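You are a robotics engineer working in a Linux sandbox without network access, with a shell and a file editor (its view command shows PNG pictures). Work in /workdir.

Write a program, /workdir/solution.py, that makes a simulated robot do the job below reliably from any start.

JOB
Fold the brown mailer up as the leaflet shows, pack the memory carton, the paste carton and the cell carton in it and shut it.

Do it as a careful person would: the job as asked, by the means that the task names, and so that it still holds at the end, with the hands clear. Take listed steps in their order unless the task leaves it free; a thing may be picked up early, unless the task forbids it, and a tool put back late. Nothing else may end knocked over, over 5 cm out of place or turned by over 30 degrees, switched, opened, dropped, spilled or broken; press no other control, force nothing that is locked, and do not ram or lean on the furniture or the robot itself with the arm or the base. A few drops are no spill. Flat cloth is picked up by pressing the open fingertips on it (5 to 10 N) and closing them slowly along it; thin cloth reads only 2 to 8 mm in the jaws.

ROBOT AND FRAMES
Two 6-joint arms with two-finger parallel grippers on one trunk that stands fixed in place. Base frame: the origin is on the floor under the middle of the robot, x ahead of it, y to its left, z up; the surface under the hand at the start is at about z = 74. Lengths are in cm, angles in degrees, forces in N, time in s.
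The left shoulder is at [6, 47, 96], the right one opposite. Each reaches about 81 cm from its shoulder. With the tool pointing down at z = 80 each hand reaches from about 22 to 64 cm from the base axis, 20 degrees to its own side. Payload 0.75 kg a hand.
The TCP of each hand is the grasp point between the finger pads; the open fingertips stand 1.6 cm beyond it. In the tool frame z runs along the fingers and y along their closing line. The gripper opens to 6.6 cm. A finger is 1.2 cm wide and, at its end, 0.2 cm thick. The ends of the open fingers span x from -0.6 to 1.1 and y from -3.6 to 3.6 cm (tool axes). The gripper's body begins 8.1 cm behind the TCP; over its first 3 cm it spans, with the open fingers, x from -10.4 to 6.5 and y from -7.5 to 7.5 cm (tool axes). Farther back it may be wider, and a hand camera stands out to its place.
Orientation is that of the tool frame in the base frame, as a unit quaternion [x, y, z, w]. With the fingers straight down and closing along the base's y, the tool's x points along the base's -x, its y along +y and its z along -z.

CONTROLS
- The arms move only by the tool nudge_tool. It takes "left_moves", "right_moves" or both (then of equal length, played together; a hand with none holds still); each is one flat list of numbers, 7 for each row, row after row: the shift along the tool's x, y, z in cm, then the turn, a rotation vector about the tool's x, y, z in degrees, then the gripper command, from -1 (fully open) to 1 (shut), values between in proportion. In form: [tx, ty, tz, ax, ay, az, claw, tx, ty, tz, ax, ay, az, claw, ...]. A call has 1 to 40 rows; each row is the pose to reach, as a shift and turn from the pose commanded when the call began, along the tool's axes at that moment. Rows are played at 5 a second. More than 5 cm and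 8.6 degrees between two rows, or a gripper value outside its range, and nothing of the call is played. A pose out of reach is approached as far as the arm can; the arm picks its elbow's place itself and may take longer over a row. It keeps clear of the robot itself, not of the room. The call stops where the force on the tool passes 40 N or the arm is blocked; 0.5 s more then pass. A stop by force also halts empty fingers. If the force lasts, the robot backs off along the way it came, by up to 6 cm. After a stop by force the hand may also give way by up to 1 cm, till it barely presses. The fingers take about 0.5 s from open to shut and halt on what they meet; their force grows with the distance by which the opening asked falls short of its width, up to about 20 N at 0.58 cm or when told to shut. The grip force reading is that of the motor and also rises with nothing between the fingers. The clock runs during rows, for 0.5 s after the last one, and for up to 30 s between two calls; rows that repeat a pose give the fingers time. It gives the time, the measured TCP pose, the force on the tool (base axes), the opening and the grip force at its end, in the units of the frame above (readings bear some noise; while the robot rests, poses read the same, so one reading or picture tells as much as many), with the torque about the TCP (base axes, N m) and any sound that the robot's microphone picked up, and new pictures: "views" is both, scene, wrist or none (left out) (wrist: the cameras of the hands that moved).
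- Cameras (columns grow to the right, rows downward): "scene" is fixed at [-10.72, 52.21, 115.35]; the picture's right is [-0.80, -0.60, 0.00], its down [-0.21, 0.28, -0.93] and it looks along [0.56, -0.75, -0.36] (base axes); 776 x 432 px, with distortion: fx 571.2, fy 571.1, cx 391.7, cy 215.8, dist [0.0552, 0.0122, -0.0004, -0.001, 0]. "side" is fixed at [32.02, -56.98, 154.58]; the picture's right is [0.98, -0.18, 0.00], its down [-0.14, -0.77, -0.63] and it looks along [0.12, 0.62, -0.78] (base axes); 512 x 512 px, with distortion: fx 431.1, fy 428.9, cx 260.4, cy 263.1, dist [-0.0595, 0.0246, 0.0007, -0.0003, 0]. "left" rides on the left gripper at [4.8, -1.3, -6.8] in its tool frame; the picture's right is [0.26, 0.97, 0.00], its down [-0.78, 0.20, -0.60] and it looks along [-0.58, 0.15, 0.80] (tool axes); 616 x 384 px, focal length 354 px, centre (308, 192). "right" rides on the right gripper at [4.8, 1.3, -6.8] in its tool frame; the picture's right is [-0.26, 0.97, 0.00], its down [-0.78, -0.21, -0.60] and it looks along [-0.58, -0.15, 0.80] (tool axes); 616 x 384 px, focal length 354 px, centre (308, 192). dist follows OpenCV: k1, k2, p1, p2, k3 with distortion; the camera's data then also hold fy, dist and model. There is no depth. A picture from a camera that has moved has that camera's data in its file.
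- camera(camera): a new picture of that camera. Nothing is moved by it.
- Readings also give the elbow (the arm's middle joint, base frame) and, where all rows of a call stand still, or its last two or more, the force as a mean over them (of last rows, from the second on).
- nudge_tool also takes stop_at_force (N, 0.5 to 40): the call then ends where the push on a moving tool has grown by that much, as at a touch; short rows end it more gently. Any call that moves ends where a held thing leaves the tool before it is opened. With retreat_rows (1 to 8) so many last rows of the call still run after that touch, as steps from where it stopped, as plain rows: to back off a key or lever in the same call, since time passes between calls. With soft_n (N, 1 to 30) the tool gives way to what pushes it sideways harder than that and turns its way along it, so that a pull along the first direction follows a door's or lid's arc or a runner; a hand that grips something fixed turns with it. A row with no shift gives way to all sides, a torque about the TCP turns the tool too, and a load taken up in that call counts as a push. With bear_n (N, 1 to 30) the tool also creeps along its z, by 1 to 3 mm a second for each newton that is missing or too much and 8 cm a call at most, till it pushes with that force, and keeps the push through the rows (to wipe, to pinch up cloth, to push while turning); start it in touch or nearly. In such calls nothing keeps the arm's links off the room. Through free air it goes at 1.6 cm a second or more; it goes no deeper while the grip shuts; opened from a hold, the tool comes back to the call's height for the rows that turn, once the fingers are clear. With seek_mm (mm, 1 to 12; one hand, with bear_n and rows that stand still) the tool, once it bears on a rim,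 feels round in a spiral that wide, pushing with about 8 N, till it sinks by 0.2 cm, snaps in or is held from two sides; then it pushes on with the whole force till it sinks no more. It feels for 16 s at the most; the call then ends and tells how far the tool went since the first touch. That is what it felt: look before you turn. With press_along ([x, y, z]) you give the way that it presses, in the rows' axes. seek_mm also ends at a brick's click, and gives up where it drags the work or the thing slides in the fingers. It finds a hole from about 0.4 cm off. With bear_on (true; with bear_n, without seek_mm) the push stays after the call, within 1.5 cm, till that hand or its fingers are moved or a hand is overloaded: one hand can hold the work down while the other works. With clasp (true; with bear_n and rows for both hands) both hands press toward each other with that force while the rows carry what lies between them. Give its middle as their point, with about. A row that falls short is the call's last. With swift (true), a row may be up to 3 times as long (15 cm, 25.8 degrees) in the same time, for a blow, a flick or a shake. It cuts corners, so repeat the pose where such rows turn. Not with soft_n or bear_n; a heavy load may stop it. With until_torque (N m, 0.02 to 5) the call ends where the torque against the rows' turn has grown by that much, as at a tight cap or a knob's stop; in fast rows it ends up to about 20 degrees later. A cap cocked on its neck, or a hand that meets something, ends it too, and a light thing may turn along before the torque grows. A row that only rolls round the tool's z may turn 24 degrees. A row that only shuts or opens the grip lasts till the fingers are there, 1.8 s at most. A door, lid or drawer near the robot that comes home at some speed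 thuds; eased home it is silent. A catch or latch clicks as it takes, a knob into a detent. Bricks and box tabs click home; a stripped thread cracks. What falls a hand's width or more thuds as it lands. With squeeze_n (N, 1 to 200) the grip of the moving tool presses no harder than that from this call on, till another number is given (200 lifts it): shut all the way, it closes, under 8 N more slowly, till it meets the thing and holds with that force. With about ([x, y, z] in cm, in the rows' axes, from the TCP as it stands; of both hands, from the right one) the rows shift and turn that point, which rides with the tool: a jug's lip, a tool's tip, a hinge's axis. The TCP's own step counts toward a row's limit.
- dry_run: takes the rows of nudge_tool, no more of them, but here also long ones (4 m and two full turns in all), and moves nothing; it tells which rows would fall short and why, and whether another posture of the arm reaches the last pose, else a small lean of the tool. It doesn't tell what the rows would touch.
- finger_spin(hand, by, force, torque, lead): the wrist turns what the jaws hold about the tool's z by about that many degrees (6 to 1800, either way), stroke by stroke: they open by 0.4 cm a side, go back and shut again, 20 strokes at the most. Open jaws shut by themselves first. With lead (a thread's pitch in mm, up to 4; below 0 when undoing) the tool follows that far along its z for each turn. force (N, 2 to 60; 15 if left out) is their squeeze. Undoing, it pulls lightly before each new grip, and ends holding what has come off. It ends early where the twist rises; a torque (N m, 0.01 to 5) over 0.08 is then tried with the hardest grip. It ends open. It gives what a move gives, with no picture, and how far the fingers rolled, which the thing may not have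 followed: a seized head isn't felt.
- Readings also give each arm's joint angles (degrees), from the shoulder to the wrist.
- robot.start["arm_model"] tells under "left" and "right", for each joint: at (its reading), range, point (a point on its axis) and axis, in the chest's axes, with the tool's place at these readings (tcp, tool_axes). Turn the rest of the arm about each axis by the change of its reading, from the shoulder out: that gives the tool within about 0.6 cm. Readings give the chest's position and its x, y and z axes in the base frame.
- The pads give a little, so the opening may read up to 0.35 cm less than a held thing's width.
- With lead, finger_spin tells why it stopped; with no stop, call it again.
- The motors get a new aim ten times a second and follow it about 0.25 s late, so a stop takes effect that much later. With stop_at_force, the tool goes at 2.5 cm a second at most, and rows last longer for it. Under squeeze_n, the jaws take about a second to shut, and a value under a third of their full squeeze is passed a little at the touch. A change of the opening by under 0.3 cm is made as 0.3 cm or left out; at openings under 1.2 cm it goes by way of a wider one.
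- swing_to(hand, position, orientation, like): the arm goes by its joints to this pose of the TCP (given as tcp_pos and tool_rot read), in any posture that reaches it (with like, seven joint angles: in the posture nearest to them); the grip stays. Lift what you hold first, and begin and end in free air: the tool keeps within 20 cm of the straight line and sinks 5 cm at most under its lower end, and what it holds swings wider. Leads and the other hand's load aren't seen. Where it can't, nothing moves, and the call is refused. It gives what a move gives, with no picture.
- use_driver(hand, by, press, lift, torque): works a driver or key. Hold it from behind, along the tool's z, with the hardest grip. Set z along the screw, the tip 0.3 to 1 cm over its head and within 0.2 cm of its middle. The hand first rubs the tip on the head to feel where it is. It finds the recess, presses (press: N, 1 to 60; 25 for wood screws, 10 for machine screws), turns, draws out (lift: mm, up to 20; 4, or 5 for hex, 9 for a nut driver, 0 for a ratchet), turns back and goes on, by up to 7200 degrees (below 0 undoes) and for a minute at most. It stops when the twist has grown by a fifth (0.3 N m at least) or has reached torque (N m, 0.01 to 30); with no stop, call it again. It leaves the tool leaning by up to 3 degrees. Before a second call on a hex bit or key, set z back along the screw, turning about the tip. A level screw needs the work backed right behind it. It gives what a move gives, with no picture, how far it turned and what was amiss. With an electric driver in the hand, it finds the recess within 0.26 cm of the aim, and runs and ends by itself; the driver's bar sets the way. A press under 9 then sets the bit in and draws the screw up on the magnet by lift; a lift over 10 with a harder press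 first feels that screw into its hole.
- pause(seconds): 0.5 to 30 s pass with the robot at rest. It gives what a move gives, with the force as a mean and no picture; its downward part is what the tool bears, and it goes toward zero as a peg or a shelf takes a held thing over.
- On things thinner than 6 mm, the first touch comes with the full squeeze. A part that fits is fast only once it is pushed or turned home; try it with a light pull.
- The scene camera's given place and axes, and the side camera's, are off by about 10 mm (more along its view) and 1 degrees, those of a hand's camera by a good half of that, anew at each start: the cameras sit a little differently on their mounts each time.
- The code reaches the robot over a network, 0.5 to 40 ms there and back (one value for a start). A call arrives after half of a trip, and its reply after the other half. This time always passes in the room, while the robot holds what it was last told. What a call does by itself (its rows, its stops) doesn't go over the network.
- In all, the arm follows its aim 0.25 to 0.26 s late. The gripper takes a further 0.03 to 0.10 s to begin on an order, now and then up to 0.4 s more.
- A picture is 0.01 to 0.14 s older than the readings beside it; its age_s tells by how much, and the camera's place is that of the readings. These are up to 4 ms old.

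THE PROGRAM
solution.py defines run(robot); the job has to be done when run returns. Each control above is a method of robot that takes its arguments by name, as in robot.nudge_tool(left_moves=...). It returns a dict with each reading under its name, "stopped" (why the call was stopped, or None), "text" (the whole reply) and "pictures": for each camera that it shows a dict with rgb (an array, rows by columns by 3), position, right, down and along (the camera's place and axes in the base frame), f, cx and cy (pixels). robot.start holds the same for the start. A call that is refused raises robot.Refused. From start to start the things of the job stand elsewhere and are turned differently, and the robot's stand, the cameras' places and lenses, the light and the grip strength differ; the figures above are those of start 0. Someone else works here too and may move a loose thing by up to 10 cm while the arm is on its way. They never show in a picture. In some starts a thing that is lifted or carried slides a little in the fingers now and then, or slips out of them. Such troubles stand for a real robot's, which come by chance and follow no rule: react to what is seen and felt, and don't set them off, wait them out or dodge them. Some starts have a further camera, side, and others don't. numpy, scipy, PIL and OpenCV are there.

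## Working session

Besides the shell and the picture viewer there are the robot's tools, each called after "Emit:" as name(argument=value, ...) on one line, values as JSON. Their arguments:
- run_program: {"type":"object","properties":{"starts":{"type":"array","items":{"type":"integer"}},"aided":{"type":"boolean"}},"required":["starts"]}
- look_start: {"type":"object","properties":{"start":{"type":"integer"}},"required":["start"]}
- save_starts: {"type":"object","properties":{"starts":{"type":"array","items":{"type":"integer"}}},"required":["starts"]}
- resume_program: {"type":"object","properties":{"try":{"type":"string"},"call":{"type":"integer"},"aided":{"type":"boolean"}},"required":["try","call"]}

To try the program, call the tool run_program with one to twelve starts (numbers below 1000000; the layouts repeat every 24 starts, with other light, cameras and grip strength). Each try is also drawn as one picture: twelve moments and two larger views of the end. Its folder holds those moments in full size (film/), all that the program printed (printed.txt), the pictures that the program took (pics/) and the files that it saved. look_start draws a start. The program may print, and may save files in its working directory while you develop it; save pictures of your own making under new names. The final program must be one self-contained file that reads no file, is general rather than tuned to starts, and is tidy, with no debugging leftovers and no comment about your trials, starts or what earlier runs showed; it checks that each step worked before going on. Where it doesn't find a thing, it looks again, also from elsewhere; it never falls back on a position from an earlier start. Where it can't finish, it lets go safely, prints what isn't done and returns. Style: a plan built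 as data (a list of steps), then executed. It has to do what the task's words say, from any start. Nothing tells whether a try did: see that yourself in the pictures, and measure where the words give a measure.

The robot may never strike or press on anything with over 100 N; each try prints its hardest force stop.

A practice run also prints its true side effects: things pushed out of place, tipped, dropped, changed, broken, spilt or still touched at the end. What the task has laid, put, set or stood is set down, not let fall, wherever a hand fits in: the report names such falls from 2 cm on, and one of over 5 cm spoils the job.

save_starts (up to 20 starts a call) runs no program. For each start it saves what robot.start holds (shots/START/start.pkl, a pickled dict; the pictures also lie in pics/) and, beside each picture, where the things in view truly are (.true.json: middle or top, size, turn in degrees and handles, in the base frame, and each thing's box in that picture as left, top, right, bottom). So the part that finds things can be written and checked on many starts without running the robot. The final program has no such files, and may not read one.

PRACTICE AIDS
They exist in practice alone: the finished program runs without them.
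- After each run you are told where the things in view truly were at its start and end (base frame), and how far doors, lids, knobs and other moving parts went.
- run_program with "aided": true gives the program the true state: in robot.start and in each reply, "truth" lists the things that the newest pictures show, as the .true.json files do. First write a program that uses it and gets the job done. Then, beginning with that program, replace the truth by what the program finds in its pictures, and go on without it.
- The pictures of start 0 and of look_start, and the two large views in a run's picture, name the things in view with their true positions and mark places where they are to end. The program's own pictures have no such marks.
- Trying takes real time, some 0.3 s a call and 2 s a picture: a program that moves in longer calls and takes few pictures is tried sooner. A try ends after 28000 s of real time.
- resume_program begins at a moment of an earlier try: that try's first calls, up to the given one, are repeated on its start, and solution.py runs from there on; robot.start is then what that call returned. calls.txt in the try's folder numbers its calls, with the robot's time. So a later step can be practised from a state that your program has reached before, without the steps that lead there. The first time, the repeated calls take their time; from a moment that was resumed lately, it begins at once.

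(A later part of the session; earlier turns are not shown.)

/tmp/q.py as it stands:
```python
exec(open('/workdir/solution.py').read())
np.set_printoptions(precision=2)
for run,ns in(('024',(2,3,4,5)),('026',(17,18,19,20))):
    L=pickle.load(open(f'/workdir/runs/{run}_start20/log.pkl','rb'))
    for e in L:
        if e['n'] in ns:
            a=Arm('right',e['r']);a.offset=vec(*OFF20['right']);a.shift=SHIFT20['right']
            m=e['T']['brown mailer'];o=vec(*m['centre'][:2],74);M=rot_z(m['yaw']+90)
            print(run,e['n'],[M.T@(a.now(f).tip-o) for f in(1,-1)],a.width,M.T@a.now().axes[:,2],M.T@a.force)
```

```bash
cd /workdir; cat src/core.py src/model.py
```

```text
"""Folds the brown mailer, packs the three cartons in it and shuts it."""
from dataclasses import dataclass, field, replace
from itertools import product

import cv2
import numpy as np
from scipy.ndimage import map_coordinates
from scipy.optimize import least_squares
from scipy.spatial.transform import Rotation

# ---------------------------------------------------------------- geometry

TABLE = 74.0
SIDES = {"left": 1, "right": -1}
OTHER = {"left": "right", "right": "left"}


class Failed(Exception):
    """A step did not come out as it should."""


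class Stopped(Failed):
    """The robot ended a move early."""


def vec(*values):
    return np.array(values, float)


def unit(v):
    return np.asarray(v, float) / np.linalg.norm(v)


def sin(degrees):
    return np.sin(np.radians(degrees))


def cos(degrees):
    return np.cos(np.radians(degrees))


def wrap(degrees):
    return (degrees + 180) % 360 - 180


def rot_x(a):
    c, s = cos(a), sin(a)
    return np.array([[1, 0, 0], [0, c, -s], [0, s, c]])


def rot_y(a):
    c, s = cos(a), sin(a)
    return np.array([[c, 0, s], [0, 1, 0], [-s, 0, c]])


def rot_z(a):
    c, s = cos(a), sin(a)
    return np.array([[c, -s, 0], [s, c, 0], [0, 0, 1]])


def rot(vector):
    return Rotation.from_rotvec(vector, degrees=True).as_matrix()


def turn_between(a, b):
    """Rotation vector in degrees, in the axes of a, that leads from a to b."""
    return Rotation.from_matrix(a.T @ b).as_rotvec(degrees=True)


def heading(azimuth):
    return vec(cos(azimuth), sin(azimuth), 0)


def aim(azimuth, tilt, camera):
    """Tool axes: down with the hand camera toward the azimuth `camera`, then
    tilted so that the fingertips lead toward `azimuth`."""
    x = heading(camera)
    down = np.column_stack([x, np.cross([0, 0, -1], x), [0, 0, -1]])
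    return rot(heading(azimuth - 90) * tilt) @ down


# ---------------------------------------------------------------- the arms

UPPER_ARM = vec(5.955, 0, 30)
FOREARM = 30.0
WRIST_TO_TCP = 19.97
OPEN = 6.6
JOINT_LOW = vec(-170, -100, 16, -172, 6, -172)
JOINT_HIGH = vec(170, 68, 174, 172, 123, 172)
JOINT_ROOM = vec(20, 6, 14, 50, 14, 25)
JOINT_STIFFNESS = vec(43, 265, 227, 10, 37, 10.4)
LAG_FORWARD = vec(0.12, 0.45, 0.35, 0.0, 0.25, 0.3)
LAG_BACKWARD = vec(0.05, -0.8, -0.5, -0.4, -0.25, -0.2)

# Balls (x, y, z, radius) about the TCP that have to stay off the robot's base,
# the base's front edge (x, z), and the gripper's corners that may meet the table.
HAND_BALLS = np.array([[x, y * s, z, r] for s in (1, -1) for x, y, z, r in (
    (0, 0, 2.2, 2.4), (0, 3.6, -4.6, 3.9), (0, 5.2, -8.6, 3.6), (5.4, 1.4, -8, 1.5),
    (-10, 1, -11.1, 2.3), (-0.6, 0, -18.4, 4.8), (0, 0, -14, 4.2), (0.2, 3.5, -0.2, 2.1))])
BASE_EDGE = vec(16.7, 82.3)
HAND_CORNERS = np.array([[x, y * s, z] for s in (1, -1) for x, y, z in (
    (2, 7.5, -8.1), (-2, 7.5, -8.1), (6.3, 2.5, -7.5), (-11, 3, -11))])


def shoulder(side):
    return vec(6, 47 * SIDES[side], 96)


def forward(side, q, jacobian=False):
    """TCP position and tool axes for six joint angles."""
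    g, root = -SIDES[side], shoulder(side)
    waist = rot_z(g * q[0])
    upper = waist @ rot_y(q[1])
    lower = upper @ rot_y(q[2])
    rolled = lower @ rot_z(g * q[3])
    hand = rolled @ rot_y(q[4])
    elbow = root + upper @ UPPER_ARM
    wrist = elbow + lower[:, 2] * FOREARM
    tcp = wrist + hand[:, 2] * WRIST_TO_TCP
    if not jacobian:
        return tcp, hand @ rot_z(g * q[5])
    axes = np.array([g * waist[:, 2], waist[:, 1], upper[:, 1],
                     g * lower[:, 2], rolled[:, 1], g * hand[:, 2]])
    return axes, np.array([root, root, elbow, wrist, wrist, wrist])


def inverse(side, tcp, axes):
    """Joint angles, elbow up, for a tool pose; None beyond the arm's length."""
    g, length = -SIDES[side], np.linalg.norm(UPPER_ARM)
    wrist = tcp - axes[:, 2] * WRIST_TO_TCP - shoulder(side)
    bend = (wrist @ wrist - length ** 2 - FOREARM ** 2) / (2 * FOREARM * length)
    if abs(bend) > 1:
        return None
    bend = np.degrees(np.arccos(bend))
    crank = np.degrees(np.arctan2(UPPER_ARM[0], UPPER_ARM[2]))
    waist = np.degrees(np.arctan2(wrist[1], wrist[0]))
    lift = np.degrees(np.arctan2(np.hypot(*wrist[:2]), wrist[2])
                      - np.arctan2(FOREARM * sin(bend), length + FOREARM * cos(bend))) - crank
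    w = (rot_z(waist) @ rot_y(lift + bend + crank)).T @ axes
    hand = np.degrees([g * np.arctan2(w[1, 2], w[0, 2]), np.arccos(np.clip(w[2, 2], -1, 1)),
                       g * np.arctan2(w[2, 1], -w[2, 0])])
    return np.r_[g * waist, lift, bend + crank, hand]


@dataclass
class Hand:
    """Where a hand is to be. `tip` is the point between the fingertips, or,
    with `finger` = +-1, the inner edge of the fingertip on that side of the
    tool's y. `push` is the force to put on what the tip touches."""
    tip: np.ndarray
    axes: np.ndarray
    width: float = 0.0
    finger: int = 0
    push: np.ndarray = field(default_factory=lambda: np.zeros(3))
    shut: bool = False

    @property
    def lever(self):
        return self.axes @ vec(0.31, self.finger * self.width / 2, 1.6)

    @property
    def tcp(self):
        return self.tip - self.lever

    @property
    def claw(self):
        return 1.0 if self.shut else float(np.clip(1 - 2 * self.width / OPEN, -1, 1))

    def by_finger(self, finger):
        other = replace(self, finger=finger)
        return replace(other, tip=self.tcp + other.lever)

    def moved(self, shift, **changes):
        return replace(self, tip=self.tip + shift, **changes)

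    def raised(self, height, **changes):
        return self.moved(vec(0, 0, height), push=np.zeros(3), **changes)

    def backed(self, distance, **changes):
        return self.moved(-self.axes[:, 2] * distance, push=np.zeros(3), **changes)

    def toward(self, end, part):
        """The pose that lies this part of the way to `end`."""
        start = self.by_finger(end.finger)
        return replace(end, tip=start.tip + (end.tip - start.tip) * part,
                       axes=start.axes @ rot(turn_between(start.axes, end.axes) * part),
                       width=start.width + (end.width - start.width) * part,
                       push=start.push + (end.push - start.push) * part)


class Arm:
    """One arm: how its readings differ from the truth, and what it was last told."""

    def __init__(self, side, reading):
        self.side = side
        self.offset = np.zeros(6)
        self.shift = np.zeros(3)
        self.mount = np.zeros(6)
        self.drift = np.zeros(6)
        self.take(reading)
        self.restart()

    def take(self, reading):
        self.read = (vec(*reading[self.side + "_tcp_pos"]),
                     Rotation.from_quat(reading[self.side + "_tool_rot"]).as_matrix())
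        self.width = reading[self.side + "_grip_width"]
        self.force = vec(*reading[self.side + "_wrist_force"])

    def restart(self):
        """After a stop the robot's command is the pose that it measures."""
        self.command = self.read
        self.goal = self.now()

    def true_pose(self, read):
        tcp, axes = forward(self.side, inverse(self.side, *read) + self.offset)
        return tcp + self.shift, axes

    def now(self, finger=0):
        tcp, axes = self.true_pose(self.read)
        hand = Hand(tcp, axes, self.width, finger)
        return hand.moved(hand.lever)

    def joints(self, hand):
        """True joint angles for a pose, or None where the arm can't take it."""
        q = inverse(self.side, hand.tcp - self.shift, hand.axes)
        if q is None or (q - self.offset < JOINT_LOW).any() or (q - self.offset > JOINT_HIGH).any():
            return None
        return q

    def ease(self, hands):
        """How well the arm can follow these poses: below 0 not at all, 1 with room to spare."""
        worst, last = 1.0, None
        for hand in hands:
            q = inverse(self.side, hand.tcp - self.shift, hand.axes)
            if q is None:
                return -9.0
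            q, tcp = q - self.offset, hand.tcp
            gap = (tcp + HAND_BALLS[:, :3] @ hand.axes.T)[:, ::2] - BASE_EDGE
            base = np.linalg.norm(np.maximum(gap, 0), axis=1) + np.minimum(gap.max(1), 0)
            table = tcp[2] + (HAND_CORNERS @ hand.axes[2]).min() - TABLE
            worst = min(worst, *(np.minimum(q - JOINT_LOW, JOINT_HIGH - q) / JOINT_ROOM),
                        ((base - HAND_BALLS[:, 3]).min() - 0.5) / 2, (table - 0.5) / 1.5)
            if last is not None and np.abs(q - last).max() > 150:
                return -9.0
            last = q
        return worst

    def give(self, q, hand):
        """How far the soft joints must be led on to exert the hand's push."""
        axes, points = forward(self.side, q, jacobian=True)
        torque = (np.cross(hand.tip - points, hand.push) * axes).sum(1) / 100
        return np.degrees(torque / JOINT_STIFFNESS)

    def commands(self, hands):
        """Poses to ask for so that the arm truly passes through these."""
        last = inverse(self.side, self.goal.tcp - self.shift, self.goal.axes)
        last = last + self.give(last, self.goal)
        poses, drift = [], self.drift
        for hand in hands:
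            q = self.joints(hand)
            if q is None:
                raise Failed(f"the {self.side} arm can't reach {hand.tip.round(1)}")
            q = q + self.give(q, hand)
            drift = np.clip(drift + wrap(q - last) / 0.1, -1, 1)
            lag = (LAG_FORWARD + LAG_BACKWARD + drift * (LAG_FORWARD - LAG_BACKWARD)) / 2
            poses.append(forward(self.side, q - self.offset + lag))
            last = q
        self.drift = drift
        return poses


class Body:
    """Both arms, moved by true fingertip poses in the base frame."""

    def __init__(self, robot):
        self.robot = robot
        self.reply = robot.start
        self.arms = {side: Arm(side, robot.start) for side in SIDES}
        self.clicks = 0

    def __getitem__(self, side):
        return self.arms[side]

    def note(self, reply):
        self.reply = reply
        for arm in self.arms.values():
            arm.take(reply)
        self.clicks += "click" in reply["text"]

    def choose(self, side, poses, *choices):
        """The first values among the choices with which `poses` comes easily to the arm."""
        best = (-np.inf, None)
        for ranks in product(*(range(len(values)) for values in choices)):
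            values = [options[rank] for options, rank in zip(choices, ranks)]
            if 1 - 0.04 * sum(ranks) > best[0]:
                ease = self[side].ease(poses(*values))
                if ease > 0 and ease - 0.04 * sum(ranks) > best[0]:
                    best = (ease - 0.04 * sum(ranks), values)
        if best[1] is None:
            raise Failed(f"the {side} arm can't reach {poses(*values)[0].tip.round(1)}")
        return best[1]

    def move(self, step=3.0, turn=7.0, dwell=0, squeeze=None, swift=False, **ways):
        """Leads each hand named through its list of poses, in step with the other."""
        ways = {side: way if isinstance(way, list) else [way] for side, way in ways.items()}
        rows = {side: [self[side].goal] for side in ways}
        for k in range(max(map(len, ways.values()))):
            legs = {side: (rows[side][-1], way[min(k, len(way) - 1)]) for side, way in ways.items()}
            count = max(max(np.linalg.norm(b.tip - a.by_finger(b.finger).tip) / step,
                            np.linalg.norm(turn_between(a.axes, b.axes)) / turn,
                            np.linalg.norm(b.push - a.push) / 5, 1) for a, b in legs.values())
            count = int(np.ceil(count - 1e-6))
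            for side, (a, b) in legs.items():
                rows[side] += [a.toward(b, (i + 1) / count) for i in range(count)]
        self.play({side: way[1:] + way[-1:] * dwell for side, way in rows.items()}, squeeze, swift)

    def play(self, rows, squeeze=None, swift=False):
        """Sends rows of hand poses, split where the robot would find them too long."""
        poses = {side: [self[side].command] + self[side].commands(way) for side, way in rows.items()}
        plan = []
        for k in range(len(next(iter(rows.values())))):
            legs = {side: (*p[k], p[k + 1][0] - p[k][0], turn_between(p[k][1], p[k + 1][1]))
                    for side, p in poses.items()}
            count = 1 + int(max(max(np.linalg.norm(shift) / 4.9, np.linalg.norm(turn) / 8.5)
                                for _, _, shift, turn in legs.values()) / (3 if swift else 1))
            for part in np.arange(1, count + 1) / count:
                plan.append({side: (tcp + shift * part, axes @ rot(turn * part), rows[side][k])
                             for side, (tcp, axes, shift, turn) in legs.items()})
        options = {name: value for name, value in (("squeeze_n", squeeze), ("swift", swift)) if value}
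        for first in range(0, len(plan), 40):
            self.send(plan[first:first + 40], options)

    def send(self, plan, options):
        call = dict(options)
        for side in plan[0]:
            origin, frame = self[side].command
            call[side + "_moves"] = [
                float(value) for tcp, axes, hand in (row[side] for row in plan)
                for value in (*frame.T @ (tcp - origin), *turn_between(frame, axes), hand.claw)]
        self.note(self.robot.nudge_tool(**call))
        text = self.reply["text"]
        why = self.reply["stopped"] or next(
            (words for words in ("out of reach", "meet the robot") if words in text), None)
        if why:
            for arm in self.arms.values():
                arm.restart()
            raise Stopped(str(why))
        for side, (tcp, axes, hand) in plan[-1].items():
            self[side].command, self[side].goal = (tcp, axes), hand

    def swing(self, **goals):
        """Goes through free air: the tips on straight lines, the wrists by their joints."""
        ends = {}
        for side, goal in goals.items():
            arm = self[side]
            start, q = arm.goal.by_finger(goal.finger), arm.joints(goal)
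            if q is None:
                raise Failed(f"the {side} arm can't reach {goal.tip.round(1)}")
            ends[side] = (start, inverse(side, start.tcp - arm.shift, start.axes), q)
        count = 1 + int(max(max(np.abs(b - a).max() / 7, np.linalg.norm(goals[side].tip - start.tip) / 4)
                            for side, (start, a, b) in ends.items()))
        rows = {side: [] for side in goals}
        for side, (start, a, b) in ends.items():
            for part in np.arange(1, count + 1) / count:
                tcp, axes = forward(side, a + (b - a) * part)
                hand = replace(goals[side], tip=tcp + self[side].shift, axes=axes)
                hand = hand.moved(hand.lever)
                line = start.toward(goals[side], part).tip
                rows[side].append(hand.raised(max(line[2] - hand.tip[2], 0)))
        self.play(rows)


# ---------------------------------------------------------------- the mailer
# Its own frame lies on the table under the middle of its floor: x points to the
# lid, y to the left. All outlines are those of the flat blank.

CARD = 0.3
WALL_X, WALL_HEIGHT, LID_LENGTH = 5.15, 6.3, 9.94
SIDE_Y, EAR_Y, WING_Y = 8.82, 8.5, 7.71
TOP_Y, INNER_Y, EDGE_Y = 15.13, 15.82, 21.8


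def mirrored(half):
    return half + [(x, -y) for x, y in half[::-1]]


def panels():
    """name: (parent, a point of the crease, the way out from it, outline)."""
    table = {
        "floor": (None, (0, 0), (1, 0), mirrored([(-5.15, 8.82), (5.15, 8.82)])),
        "front wall": ("floor", (-5.15, 0), (-1, 0), mirrored([(-11.37, 1), (-11.37, 8.5), (-5.15, 8.5)])),
        "back wall": ("floor", (5.15, 0), (1, 0), mirrored([(5.15, 8.5), (11.45, 8.5)])),
        "lid": ("back wall", (11.45, 0), (1, 0), mirrored([(11.45, 7.71), (21.39, 7.71)])),
        "tuck": ("lid", (21.39, 0), (1, 0), mirrored([(21.39, 7.22), (25, 7.2), (26.42, 6.62), (27.02, 5.2)]))}
    ear = [(5.5, 8.5), (5.5, 12.6), (5.75, 13.05), (9.6, 13.05), (11.1, 10.7), (11.2, 8.5)]
    for side, s in SIDES.items():
        for name, parent, y, outline in (
                ("front ear", "front wall", EAR_Y, [(-x, y) for x, y in ear]),
                ("back ear", "back wall", EAR_Y, ear),
                ("wing", "lid", WING_Y, [(11.75, 7.71), (11.8, 8.5), (12.3, 9.7), (13.7, 11.4), (16, 13),
                                         (19, 13), (20.72, 7.71)]),
                ("outer wall", "floor", SIDE_Y, [(-5.3, 8.82), (-5.3, 15.13), (5.3, 15.13), (5.3, 8.82)]),
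                ("wall top", f"{side} outer wall", TOP_Y,
                 [(-4.95, 15.13), (-4.91, 15.82), (4.91, 15.82), (4.95, 15.13)]),
                ("inner wall", f"{side} wall top", INNER_Y,
                 [(-4.91, 15.82), (-4.6, 21.8), (4.6, 21.8), (4.91, 15.82)])):
            table[f"{side} {name}"] = (parent, (0, s * y), (0, s), [(x, s * y) for x, y in outline])
    return table


PANELS = panels()


@dataclass
class Mailer:
    """Where the mailer lies, and how far each crease is folded (degrees)."""
    x: float
    y: float
    turn: float
    folds: dict = field(default_factory=dict)

    @property
    def origin(self):
        return vec(self.x, self.y, TABLE)

    def folded(self, folds):
        return replace(self, folds={**self.folds, **folds})

    def frame(self, name):
        """Axes and shift that take points of the flat blank to where this panel has them."""
        parent, crease, out, _ = PANELS[name]
        if parent is None:
            return rot_z(self.turn), self.origin
        axes, shift = self.frame(parent)
        crease = vec(*crease, CARD / 2)
        fold = rot(vec(out[1], -out[0], 0) * self.folds.get(name, 0))
        return axes @ fold, shift + axes @ (crease - fold @ crease)

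    def point(self, name, x, y, z=CARD / 2):
        axes, shift = self.frame(name)
        return shift + axes @ vec(x, y, z)

    def outline(self, name, z=CARD / 2):
        axes, shift = self.frame(name)
        return shift + np.array([(x, y, z) for x, y in PANELS[name][3]]) @ axes.T
```

```bash
cd /workdir; cat dev/h.py dev/ops.py dev/x.sh dev/q.py
```

```text
# ---- dev harness
import pickle,sys,os
np.set_printoptions(precision=1,suppress=True,linewidth=200)
OFF20=dict(right=[-0.06,0.44,-0.73,-0.64,3.42,1.66],left=[-0.46,-0.27,0.13,2.31,1.77,3.69])
SHIFT20=dict(right=vec(.58,.27,0),left=vec(.99,.28,0))
LOG=[]
class DevBody(Body):
    def __init__(s,robot,cal20=True):
        s.T={};s.n=0
        Body.__init__(s,robot)
        if cal20:
            for h,a in s.arms.items(): a.offset=vec(*OFF20[h]);a.shift=SHIFT20[h];a.restart()
        s.note(robot.start);s.mark()
    def note(s,r):
        Body.note(s,r);s.truth(r)
    def truth(s,r):
        for t in r.get('truth',[]): s.T[t['name'].replace('brown mailer ','')]=t
    def mark(s):
        LOG.append(dict(n=s.n,t=s.reply['time_s'],T=dict(s.T),r={k:v for k,v in s.reply.items() if k not in('pictures','truth')},
            arms={h:dict(command=a.command,goal=dict(a.goal.__dict__),drift=a.drift) for h,a in s.arms.items()}))
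    def send(s,plan,sq):
        s.n+=1
        try: Body.send(s,plan,sq)
        finally: s.mark()
    def resume(s,run,n):
        L=pickle.load(open(f'/workdir/runs/{run}/log.pkl','rb'));t=s.reply['time_s']
        e=min(L[::-1],key=lambda e:abs(e['t']-t));T=dict(s.T);s.T=dict(e['T']);s.T.update(T);s.n=n
        for h,a in s.arms.items(): d=e['arms'][h];a.command=d['command'];a.goal=Hand(**d['goal']);a.drift=d['drift']
        LOG[:]=[f for f in L if f['t']<=e['t']]
    def cam(s,c):
        r=s.robot.camera(camera=c);s.n+=1;s.truth(r);s.reply['time_s']=r.get('time_s',s.reply['time_s']);s.mark();return r
    def wait(s,t):
        s.note(s.robot.pause(seconds=t));s.n+=1;s.mark()
    def assume(s,x,y,th):
        if type(s.robot).__name__=='Fake': s.T['brown mailer'].update(centre=[x,y,74.15],yaw=th-90)
    def pose(s):
        m=s.T['brown mailer'];return vec(*m['centre'][:2],74.),m['yaw']+90
    def say(s,label='',*hs):
        m=s.T['brown mailer'];o,th=s.pose();M=rot_z(th)
        sh=lambda n:''.join(w[0] for w in n.split()).upper().replace('LW','Lw') if 0 else ''.join(w[0] for w in n.split()).upper()
        out=f"#{s.n} {label} M{m['centre'][0]},{m['centre'][1]},{m['centre'][2]-74.15:.1f},{th:.0f},t{m['tilt']} "+' '.join(f"{sh(n)}={t['now']:.0f}" for n,t in sorted(s.T.items()) if abs(t.get('now',0))>1.9)
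        for h in hs:
            a=s[h];out+=f" |{h[0]} {M.T@(a.goal.tip-o)} e{M.T@(a.now(a.goal.finger).tip-a.goal.tip)} w{a.width:.1f}"
        print(out,*[l for l in s.reply['text'].split('\n') if 'sound' in l or 'hear' in l or 'click' in l])
class Fr:
    "mailer frame, mirrored for side -1"
    def __init__(f,o,th,s=1): f.o=o;f.M=rot_z(th)@np.diag([1,s,1]);f.s=s
    def __call__(f,p,axes,width=0.,finger=0,push=(0,0,0),shut=False):
        return Hand(f.o+f.M@vec(*p),f.M@axes@np.diag([1,f.s,1]),width,finger*f.s,f.M@vec(*push),shut)
def run(robot):
    b=DevBody(robot)
    try: job(b)
    except Failed as e: print('FAILED',e);b.say('fail','left','right')
    finally: pickle.dump(LOG,open('log.pkl','wb'))
def mailer(b):
    o,th=b.pose();return Mailer(o[0],o[1],th,{n.replace('lid wing','wing').replace('tuck flap','tuck'):t['now'] for n,t in b.T.items() if 'now' in t})
def crease(m,name,x):
    parent,c,out,_=PANELS[name];R,o=m.frame(parent);G=Fr(o+R@vec(x,c[1],0),0);G.M=R@np.diag([1,out[1],1]);G.s=out[1];return G

def sub(F,p,ang=0,m=1):
    "local frame at p, turned by ang, x mirrored if m<0"
    G=Fr(F.o,0);G.o=F.o+F.M@vec(*p);G.M=F.M@rot_z(ang)@np.diag([m,1,1]);G.s=F.s*m;return G
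def here(b,s=1): return Fr(*b.pose(),s)
def scoop(b,h,G,L,top=44,approach=True,m=.6):
    "G: origin at hinge, +Y outward"
    y=min(L+m-6.6,-.1)
    S=lambda a,w,z=0,F=0,shut=False:G((0,y,.3+z),aim(90,a,180),w,-1,(0,0,-F),shut)
    if approach: b.swing(**{h:S(-3,6.6,6)})
    b.move(**{h:S(-3,6.6,1.5)});b.move(step=.3,dwell=2,**{h:[S(-3,6.6,.6),S(-3,6.6,F=8)]})
    b.move(dwell=6,squeeze=5,**{h:S(-3,L-y,F=8,shut=True)});w0=b[h].width
    try: b.move(turn=7.5,**{h:S(top,L-y,F=8,shut=True)})
    except Stopped as e: print(e)
    b.say(f'scoop w0={w0}',h)
    g=b[h].goal.by_finger(-G.s);g=replace(g,width=6.6,shut=False)
    b.move(squeeze=200,**{h:[g.raised(1),g.raised(1),g.raised(4)]});b.say('rest')
def pinch(b,h,G,L,a0,t=20):
    E=lambda a:vec(0,L*cos(a),.15+L*sin(a));R=aim(-90,t,180);d=(E(a0)[2]-.25)/cos(t);d=min(d,2.)
    P=lambda a,w,shut=False,out=0,up=0:G(E(a)+R[:,2]*d+vec(0,out,up),R,w,1,shut=shut)
    wa=lambda a:d*np.tan(np.radians(max(90-t-a,0)))+.3;w0=min(wa(a0)+2.6,6.6)
    b.move(dwell=1,**{h:P(a0,w0,out=2.2,up=3)});b.move(step=.7,**{h:[P(a0,w0,out=1.5,up=.6),P(a0,w0,out=1.3)]})
    b.move(dwell=4,squeeze=12,**{h:P(a0,wa(a0),True)});b.say('pinch',h)
    b.move(step=.8,**{h:[P(a,wa(a),True) for a in (20,25,30,35,40,50,60,70) if a>a0]})
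    g=G((0,0,.15+L-d),aim(0,0,180),.3,shut=True);b.move(squeeze=200,dwell=1,**{h:g});b.say('up',h);return d
def hold(b,h,G,p,R,F=9):
    b.move(**{h:G((p[0],p[1],2.),R)});b.move(step=.4,dwell=1,**{h:[G((p[0],p[1],.8),R),G((p[0],p[1],.35),R,push=(0,0,-F))]})
def unhold(b,h,up=3): b.move(**{h:[b[h].goal.raised(.7),b[h].goal.raised(up)]})
def steer(b,target,F=9,span=11,centre=(1.5,0)):
    o,th=b.pose();o2,th2=vec(*target[:2],74),target[2];dth=wrap(th2-th);c=vec(*centre,0)
    pts={h:c+rot_z(-th-dth/2)@vec(0,SIDES[h]*span,0) for h in SIDES}
    def at(h,u): return o+(o2-o)*u+rot_z(th+dth*u)@pts[h]+vec(0,0,.35)
    R={h:aim(-SIDES[h]*70,25,180) for h in SIDES}
    H=lambda h,u,z=0,f=0,d=0:Hand(at(h,u)+vec(0,0,z),R[h],push=vec(0,0,-f)+d*unit(at(h,u+.01)-at(h,u)))
    b.swing(**{h:H(h,0,6) for h in SIDES});b.move(**{h:H(h,0,1.5) for h in SIDES})
    b.move(step=.4,dwell=1,**{h:[H(h,0,.5),H(h,0,0,F)] for h in SIDES})
    b.move(step=1.,dwell=1,**{h:[H(h,u,0,F,F*.5) for u in np.linspace(0,1,6)] for h in SIDES})
    b.assume(*target);b.say('steer','left','right')
    b.move(**{h:[H(h,1,0,F),H(h,1,.7),H(h,1,6)] for h in SIDES});b.say('up')
def turned(g,p,v):
    R=rot(v);return replace(g,tip=p+R@(g.tip-p),axes=R@g.axes)
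def take(b,h,G,L,a0,t=40,w=2.4):
    "pinch a flap standing at a0; ends with the flap at 90-t"
    E=lambda a:vec(0,L*cos(a),.15+L*sin(a));R=aim(-90,t,180);d=min((E(a0)[2]-.2)/cos(t),2.)
    P=lambda a,w,shut=False,out=0,up=0:G(E(a)+R[:,2]*d+vec(0,out,up),R,w,1,shut=shut)
    wa=lambda a:d*np.tan(np.radians(max(90-t-a,0)))+.3;w0=min(wa(a0)+w,6.6)
    b.move(dwell=1,**{h:P(a0,w0,out=2.2,up=3)});b.move(step=.7,**{h:[P(a0,w0,out=2.2,up=.3),P(a0,w0,out=1.5),P(a0,w0)]})
    b.move(step=.8,**{h:[P(a,w0) for a in (20,25,30,35,40,50,60,70) if a0<a<=90-t-15]});b.say('under',h)
    a=90-t;g=G((0,(L-d-.5)*cos(a),.15+(L-d-.5)*sin(a)),R,.3,shut=True)
    b.move(step=.8,**{h:replace(g,width=2,shut=False)});b.move(squeeze=200,dwell=3,**{h:g});b.say('pinch',h)
def ride(g,F,G):
    "pose g carried along from frame F to G"
    R=G.M@F.M.T;return replace(g,tip=G.o+R@(g.tip-F.o),axes=R@g.axes)
def at(x,y,th,s=1): return Fr(vec(x,y,74),th,s)
def blend(a,c,u,s=1): return at(*(vec(*a)*(1-u)+vec(*c)*u),s)
def pose3(b): o,th=b.pose();return (o[0],o[1],th)
def forkpose(F,a,r,y,w,t=60,z=0,az=-90,cam=0): return F((5.15+r*cos(a),y,.15+r*sin(a)+z),aim(az,t,cam+az+90)@rot_z(a),w)
def look(b,label,*cams):
    for c in cams: b.cam(c)
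    b.say(label,'left','right')
def facing(z,n):
    "tool axes with z along z and y as near to n as may be"
    y=unit(n-z*(n@z));return np.column_stack([np.cross(y,z),y,z])
def padpose(F,a,r,y,w,t=65,z=0,az=-90,lid=0,off=0,f=0):
    c=a+lid;n=vec(-sin(c),0,cos(c));return F(vec(5.15+6.3*cos(a)+(r-6.3)*cos(c),y,.15+6.3*sin(a)+(r-6.3)*sin(c)+z)-(.15+off)*n,facing(aim(az,t,0)[:,2],n),w,-1,n*f)
def backwall(b,p1,p2,r=18.,y=3.5):
    F=at(*p1);FR=at(*p1,-1);g=b['right'].goal;tip=lambda h:turned(h.raised(.5),F.o+F.M@vec(-11,0,0),F.M@vec(0,-10,0))
    b.swing(left=padpose(F,0,r,11.5,5,az=-75).raised(9));b.move(right=tip(g),left=tip(padpose(F,0,r,11.5,5,z=-2,az=-75)))
    b.move(step=2,left=[tip(padpose(F,0,r,y,5,z=-2,az=-75))]);b.say('fork','left')
    b.move(step=1,left=padpose(F,11,r,y,5,az=-75),right=g.raised(-.3));o=replace(g,width=2.5,shut=False)
    b.move(right=[o,o,o.backed(3),o.backed(3).raised(3)]);b.say('let go','left');FR=here(b,-1)
    R=aim(-90,40,180);b.move(right=FR((0,14.2,6),R));hold(b,'right',FR,(0,14.2),R,16);look(b,'hold','right')
    F=here(b);FR=here(b,-1)
    P=lambda a,f=1.3:padpose(F,a,r+1.2*a/140,y,5,az=np.interp(a,[10,70],[-75,-90]),f=f)
    for A in(range(20,61,10),range(70,111,10)): b.move(left=[P(a) for a in A]);look(b,str(A[-1]),'right')
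    b.move(left=[P(a,(a-60)/40) for a in (100,90,80,70,60)]);look(b,'back','right')
    drag(b,p2)
def drag(b,p2):
    p1=pose3(b);F=at(*p1);U=np.linspace(0,1,6);d=unit(vec(*p2)-vec(*p1))*vec(7,7,0);g=b['right'].goal;l=b['left'].goal
    b.move(step=1.2,left=[ride(l,F,blend(p1,p2,u)) for u in U]+[ride(l,F,at(*p2))],right=[replace(ride(g,F,blend(p1,p2,u)),push=g.push+d) for u in U]+[replace(ride(g,F,at(*p2)),push=g.push)]);b.assume(*p2);look(b,'dragged','right')
def backwall2(b,r=18.,y=3.5):
    F=here(b);P=lambda a,f=1.3:padpose(F,a,r+1.2*a/140,y,5,65,az=np.interp(a,[70,110,150],[-70,-90,-110]),f=f)
    for A in(range(70,131,10),(140,149)): b.move(left=[P(a) for a in A]);look(b,str(A[-1]),'left','right')
    b.move(left=[P(a,(a-85)/60) for a in range(140,79,-10)]+[P(75,0)]);look(b,'75','right','scene')
def frontwall(b,y=6.5):
    F=here(b);g=b['right'].goal;b.move(right=[g.raised(.7),g.raised(1).backed(4),g.raised(9).backed(4)])
    l=b['left'].goal;l=replace(l,width=.3).by_finger(0);b.move(dwell=2,squeeze=10,left=replace(l,shut=True));l=b['left'].goal
    R=aim(5,42,-85);S=lambda a,r=4.7,f=0,x=0,z=0:F((-5.15-r*cos(a)-x,y,.25+r*sin(a)+z),R,3.5,1,f*vec(sin(a),0,cos(a)))
    b.swing(right=S(0,x=3,z=7));b.move(left=turned(l,F.o+F.M@vec(5.15,0,0),F.M@vec(0,20,0)),right=S(0,x=3,z=.7));look(b,'tipped','right','scene')
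    b.move(step=1,right=S(0,4.2));b.move(left=turned(l,F.o+F.M@vec(5.15,0,0),F.M@vec(0,6,0)));o=replace(b['left'].goal,shut=False,width=4)
    b.move(squeeze=200,left=[o,o,o.backed(9)]);look(b,'left off','right');F=here(b)
    RL=aim(-90,40,180);b.swing(left=F((-1,14.2,6),RL));hold(b,'left',F,(-1,14.2),RL,16);look(b,'hold','left');F=here(b)
    for A in((20,35,50,65),(80,95,110,125),(135,145),(155,)): b.move(right=[S(a,f=5) for a in A]);look(b,str(A[-1]),'left')
    b.move(right=[S(a,f=(a-75)/15) for a in (140,125,110,95,80)]+[S(70,x=1)]);look(b,'rest','left','scene')
    b.move(right=[S(a,f=(a-70)/15) for a in (80,95,110,125,140,155)]+[S(165,f=12),S(175,f=14)],dwell=2);look(b,'hard','left');b.wait(15);look(b,'hard2','left')
    b.move(right=[S(a,f=(a-75)/15) for a in (165,155,140,125,110,95,80)]+[S(70,x=1)]);look(b,'rest2','left','scene');b.wait(20);look(b,'rest3','left','right')
def scoop2(b,h,name,x,L,lean=0,top=44,y=-.4):
    G=crease(mailer(b),name,x)
    S=lambda a,w,z=0,F=0,shut=False:G((0,y,.3+z),aim(90,a,180) if not lean else rot_x(a)@rot_y(-lean)@aim(90,0,180),w,-1,(0,0,-F),shut)
    b.swing(**{h:S(-3,6.6,6)})
    b.move(**{h:S(-3,6.6,1.5)});b.move(step=.3,dwell=2,**{h:[S(-3,6.6,.6),S(-3,6.6,F=8)]})
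    b.move(dwell=6,squeeze=5,**{h:S(-3,L-y,F=8,shut=True)});w0=b[h].width
    try: b.move(turn=7.5,**{h:S(top,L-y,F=8,shut=True)})
    except Stopped as e: print(e)
    b.say(f'scoop w0={w0}',h)
    g=b[h].goal.by_finger(-G.s);g=replace(g,width=6.6,shut=False)
    b.move(squeeze=200,**{h:[g.raised(1),g.raised(1),g.raised(6)]});b.cam(h);b.say('rest')
def earlift(b,h,ear,wall,x,pre,a0=16,t=40,L=4.55,top=65):
    m=mailer(b);G=crease(m,ear,x);e=90-t
    def R(u=1): return aim(-90,t,180)@rot_y(pre*u)
    E=lambda a:vec(0,L*cos(a),.15+L*sin(a));z=aim(-90,t,180)[:,2];d=(E(a0)[2]-.3)/cos(t)
    P=lambda a,w,out=0,up=0,d=d:G(E(a)+z*d+vec(0,out,up),R(),w,1)
    b.swing(**{h:P(a0,3.3,2.2,6)});b.move(**{h:P(a0,3.3,2.2,1.5)});b.move(step=.7,**{h:[P(a0,3.3,2.2,.3),P(a0,3.3,1.2),P(a0,3.3,-.3)]+[P(a,3.3) for a in(25,35)]});b.say('under',h)
    g=lambda a,w=.3,shut=True,f=0:(lambda k:replace(k,push=m.folded({wall:a}).frame(wall)[0][:,2]*f))(crease(m.folded({wall:a}),ear,x)((0,1.9*cos(e),.15+1.9*sin(e)),R(),w,shut=shut))
    b.move(step=.8,**{h:g(0,2,False)});b.move(squeeze=200,dwell=3,**{h:g(0)});b.say('pinch',h)
    b.move(dwell=1,**{h:[g(a,f=4) for a in np.linspace(7,top,9)]});b.say('lifted',h)
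    a=.57*(top-14);b.move(**{h:[g(u,f=4*(u-a)/(top-a)) for u in np.linspace(top,a,6)]});o=g(a,2.5,False)
    b.move(**{h:[o,o,o.backed(4),o.backed(4).raised(5)]});b.cam(h);b.say('rest')
def park(b,h):
    g=b[h].goal;b.swing(**{h:Hand(vec(37,SIDES[h]*27-7,90),aim(-SIDES[h]*90,15,180),g.width)})
def backsweep(b,r=18.,y=3.5,top=149):
    m=mailer(b);F=here(b,-1);a0=m.folds['back wall']
    P=lambda a,f=0,y=y,off=0:padpose(F,a,r+1.2*a/140,y,5,65,az=np.interp(a,[30,90,150],[-70,-85,-110]),f=f,off=off)
    b.swing(right=P(a0,0,12,2).raised(4));b.move(right=[P(a0,0,11,2),P(a0,0,y,2),P(a0+8)]);b.say('fork','right')
    b.move(right=[P(a,min(1.3,(a-a0)/30)) for a in np.linspace(a0+15,top,12)]);look(b,'over','right')
    b.move(right=[P(a,max(0,(a-85)/60)) for a in np.linspace(top-9,74,8)]+[P(74,off=2),P(74,0,12,2)]);look(b,'rest','right')
def frontpose(F,a,y=5,f=0,off=0,t=22,cam=180):
    p=vec(-5.15-6.22*cos(a)-.45,y,.15+6.22*sin(a)-1.3) if a<=90 else vec(-5.15-4.9*cos(a)-.45*sin(a),y,.15+4.9*sin(a)-.35*cos(a))
    return F(p+vec(-off,0,0),aim(0,t,cam),push=f*vec(sin(a),0,cos(a)))
def frontsweep(b,top=143):
    m=mailer(b);F=here(b);a0=m.folds['front wall'];S=lambda *a,**k:frontpose(F,*a,**k)
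    b.swing(right=S(a0,off=1).raised(7));b.move(right=S(a0,off=1))
    b.move(right=[S(a,f=min(4,(a-a0)/9)) for a in np.linspace(a0,top,12)],dwell=1);look(b,'over','left')
    b.move(right=[S(a,f=(a-75)/17) for a in (130,115,100,85)]+[S(72,off=1)]);look(b,'rest','left')
    b.move(right=[S(a,f=(a-75)/17) for a in (85,100,115,130,143)]+[S(155,f=9),S(168,f=14)],dwell=3);look(b,'hard','left')
    b.move(right=[S(155,f=5)]+[S(a,f=(a-75)/17) for a in (143,130,115,100,85)]+[S(72,off=1)]);look(b,'rest','left');b.wait(20);look(b,'later','left','scene')
def earpose(F,end,a,r=3.,z=2.8,t=48,f=0,cam=180,cx=5.8,off=.55):
    return F((end*(cx-r*sin(a)+off*cos(a)),8.5+r*cos(a)+.3*sin(a),z),aim(-90,t,cam),push=f*vec(-end*cos(a),-sin(a),0))
def earfold(b,h,end,top=145):
    F=here(b,SIDES[h]);S=lambda a,**k:earpose(F,end,a,**k)
    b.swing(**{h:S(0,r=8,off=3).raised(4)});b.move(**{h:[S(0,r=7,off=2.5),S(0,off=2.2)]})
    b.move(step=1.2,**{h:[S(a,f=1.5) for a in(0,20,40,60)]});look(b,'60',OTHER[h])
    b.move(step=1.2,dwell=2,**{h:[S(a,f=1.5) for a in np.linspace(75,top,6)]});look(b,'over',OTHER[h],h)
    b.move(step=1.2,**{h:[S(a) for a in(125,105,85,65)]+[S(65).backed(4)]});look(b,'rest',h)
def chain(al,ph,s,out=0):
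    "point s along the inner wall, out = off its outer face; (Y,z)"
    d=lambda a:vec(cos(a),sin(a));ps=al+ph
    return vec(8.82,.15)+6.31*d(al)+.69*d(al+ph/2)+s*d(ps)+(.15+out)*d(ps-90)
def rollpose(F,al,ph,x=-1.5,lean=18,f=2.5,w=None,t=None,shut=False,s=4.4):
    ps=al+ph;t=np.interp(ps,[20,110,200,250],[40,20,14,0]) if t is None else t
    R=rot_y(-lean*np.interp(ps,[20,90],[0,1]))@aim(-90,t,180)
    if ps<110-t: p=chain(al,ph,5.98)+vec(-1.5*sin(t),-1.5*cos(t))+vec(.8*cos(t),-.8*sin(t))
    else: p=chain(al,ph,s,.26*max(sin(ps),0))
    if w is None: w=np.interp(ps,[125,175,195,225,270],[0,6.6,6.6,4.8,1.3])
    return F((x,p[0],max(p[1],.3)),R,w,-1,f*vec(0,-sin(ps),cos(ps)),shut)
def roll(b,h,a0=18):
    F=here(b,SIDES[h]);S=lambda *a,**k:rollpose(F,*a,**k);o=OTHER[h]
    g=S(0,a0,f=0);out=F.M@vec(0,1,0);b.swing(**{h:g.moved(out*2).raised(5)});b.move(**{h:[g.moved(out*2),g]})
    b.move(step=1.5,**{h:[S(al,a0+al/9,f=1) for al in(10,25,40,55,70,82,92)]});look(b,'up',o,h)
    b.move(step=1.5,**{h:[S(92,ph) for ph in(45,60,75,90)]});look(b,'level',o,h)
    b.move(step=1,**{h:[S(91,ph) for ph in(105,120,135)]});look(b,'225',o)
    b.move(step=1,**{h:[S(90,ph) for ph in(150,165,175)]});look(b,'265',o)
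    b.move(dwell=4,**{h:S(90,180,f=0,w=1,shut=True)});look(b,'squeezed',o,'scene')
    g=replace(b[h].goal.by_finger(0),shut=False,width=3);b.move(**{h:[g,g,g.backed(7)]});look(b,'rest',o,h)
def upright(b,h,end,y=5,top=95):
    F=here(b,SIDES[h])
    if end<0: S=lambda a,**k:frontpose(here(b),a,y=SIDES[h]*y,**k);b.swing(**{h:S(65,off=1).raised(5)});b.move(**{h:[S(65,off=1),S(70),S(80,f=1),S(top,f=2)]},dwell=5);b.move(**{h:[S(80),S(65,off=1),S(65,off=1).raised(5)]})
def edgelift(b,h,x=-2.5,t=20,top=55,N=4,down=2):
    G=crease(mailer(b),h+' inner wall',x);L=5.98;R=aim(-90,t,180)
    S=lambda y,z,F=(0,0,0):G((0,y,z),R,3,1,F)
    b.swing(**{h:S(L+1.2,6)});b.move(**{h:S(L+1.2,1.5)});b.move(step=.4,dwell=1,**{h:[S(L+1.2,.6),S(L+1.1,.1,(0,0,-down))]})
    b.move(step=.3,dwell=1,**{h:[S(L+1,.1,(0,-1.5,-down)),S(L,.1,(0,-1.5,-down)),S(L,.1,(0,-N,-down))]});b.say('touch',h)
    arc=lambda a,n:S(L*cos(a),.1+L*sin(a),(0,-n*cos(a),-n*sin(a)*.5))
    b.move(dwell=5,**{h:[arc(a,N) for a in (2,7,13,19,*np.arange(25,top+1,7.5))]});b.say('top',h)
    b.move(**{h:[S(L*cos(top)+1,L*sin(top)),S(L+2.5,L*sin(top)-.5)]});b.say('rest')
def backpose(F,a,f=0,y=None,off=0,w=4.):
    r=np.interp(a,[30,100,125],[18,18.6,12.5]) if f>=0 else 12.5;y=np.interp(a,[60,100],[4,5.7]) if y is None else y
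    return padpose(F,a,r,y,w,65,az=np.interp(a,[30,90,150],[-70,-90,-100]),f=abs(f),off=off)
def backsweep(b,top=147):
    m=mailer(b);F=here(b,-1);a0=m.folds['back wall'];P=lambda *a,**k:backpose(F,*a,**k)
    b.swing(right=P(a0,0,12,2).raised(4));b.move(right=[P(a0,0,11,2),P(a0,0,4,2),P(a0+8)])
    b.move(step=2,right=[P(a,min(1.3+max(a-100,0)/30,(a-a0)/30)) for a in np.linspace(a0+15,top,14)]);b.wait(10);look(b,'over','left','right')
    b.move(right=[P(a,-max(.01,(a-85)/30),5.7) for a in np.linspace(top-9,84,8)]+[P(84,-.01,5.7,2),P(84,-.01,16,2)]);look(b,'rest','right')
def frontsweep(b,top=143,y=0):
    m=mailer(b);F=here(b);a0=m.folds['front wall'];S=lambda *a,**k:frontpose(F,*a,y=y,**k)
    b.swing(right=S(a0,off=1).raised(7));b.move(right=S(a0,off=1))
    b.move(right=[S(a,f=min(4,(a-a0)/9)) for a in np.linspace(a0,top,12)]);b.wait(10);look(b,'over','left')
    b.move(right=[S(a,f=(a-85)/17) for a in (130,115,100,85)]+[S(78,off=1),S(78,off=1).raised(5)]);look(b,'rest','right')
def floorhold(b,h,x=-.7,y=4,t=38,f=14):
    F=here(b,SIDES[h]);R=aim(-90,t,0);b.swing(**{h:F((x,y,.3),R).backed(12).raised(4)});b.move(**{h:F((x,y,2),R).backed(4)});hold(b,h,F,(x,y),R,f)
def floorhold(b,h,x=0,y=4.5,t=36,f=14):
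    F=here(b,SIDES[h]);R=aim(-78,t,12);b.swing(**{h:F((x,y,14),R)});b.move(**{h:F((x,y,2),R)});hold(b,h,F,(x,y),R,f)
def wallpose(F,y=3,z=4.2,t=40,w=.3,shut=True,f=0,x=0): return F((-5.15+x,y,z),aim(-90,t,90),w,push=(0,0,-f),shut=shut)
def wallpinch(b,h,f=8):
    m=mailer(b);F=here(b,SIDES[h]);x=-5*cos(m.folds['front wall']);g=wallpose(F,w=4,shut=False,x=x)
    b.swing(**{h:g.raised(9)});b.move(**{h:[g.raised(3),g]});b.move(**{h:[wallpose(F,w=2.5,shut=False,x=x/2),wallpose(F,w=1.5,shut=False)]});b.move(dwell=3,**{h:wallpose(F)});b.move(dwell=1,**{h:wallpose(F,f=f)});b.say('wallpinch',h)
def unpinch(b,h):
    g=replace(b[h].goal,push=np.zeros(3));o=replace(g,shut=False,width=3.5);b.move(**{h:[g,o,o,o.backed(3).raised(2),o.backed(5).raised(7)]})
def earpose(F,end,a,r=3.,t=50,f=0,cam=180,cx=5.5,off=.55):
    az=-90+(np.interp(a,[40,120],[0,18]) if end>0 else 0);z=np.interp(a,[60,120],[2.6,1.9])
    return F((end*(cx-r*sin(a)+off*cos(a)),8.5+r*cos(a)+.3*sin(a),z),aim(az,t,az+270),push=f*vec(-end*cos(a),-sin(a),0))
def earfold(b,h,end,top=135):
    F=here(b,SIDES[h]);S=lambda a,**k:earpose(F,end,a,**k)
    b.swing(**{h:S(0,r=8,off=2.5).raised(4)});b.move(**{h:[S(0,r=7,off=2.2),S(0,off=1.8)]})
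    b.move(step=1.2,dwell=20,**{h:[S(a,f=1.5) for a in (0,20,40,60,*np.linspace(75,top,5))]});look(b,'over',h)
    b.move(step=1.2,**{h:[S(a) for a in(120,105,85,65)]+[S(65).backed(6)]});b.cam(h);b.say('rest')
def upright(b,h,top=92):
    m=mailer(b);F=here(b,SIDES[h]);a0=m.folds['back wall']+m.folds['lid']/2;P=lambda a,y,f=0,off=0:padpose(F,a,12.5,y,5.5,65,az=-85,f=f,off=off)
    b.swing(**{h:P(a0,17,0,2.5).raised(2)});b.move(**{h:[P(a0,15,0,2.5),P(a0,6,0,2.5)]});b.move(step=1.5,dwell=10,**{h:[P(a0,6),P(top+m.folds['lid']/2,6,1)]});look(b,'pushed',h)
    b.move(**{h:[P(80,6),P(80,6,0,2),P(80,16,0,2)]});b.cam('scene');b.say('upright')
#!/bin/bash
cd /workdir; cat src/core.py src/model.py dev/h.py dev/ops.py "$1" > solution.py
for f in('src/core','src/model','dev/h','dev/ops','dev/clear'): exec(open(f'/workdir/{f}.py').read())
def Q(h,hand):
    q=inverse(h,hand.tcp,hand.axes);return None if q is None else q.round().astype(int)
ST=pickle.load(open('/workdir/shots/20/start.pkl','rb'));ARM={s:Arm(s,ST) for s in SIDES}
def E(h,*hands): return round(float(ARM[h].ease(hands)),1)
```

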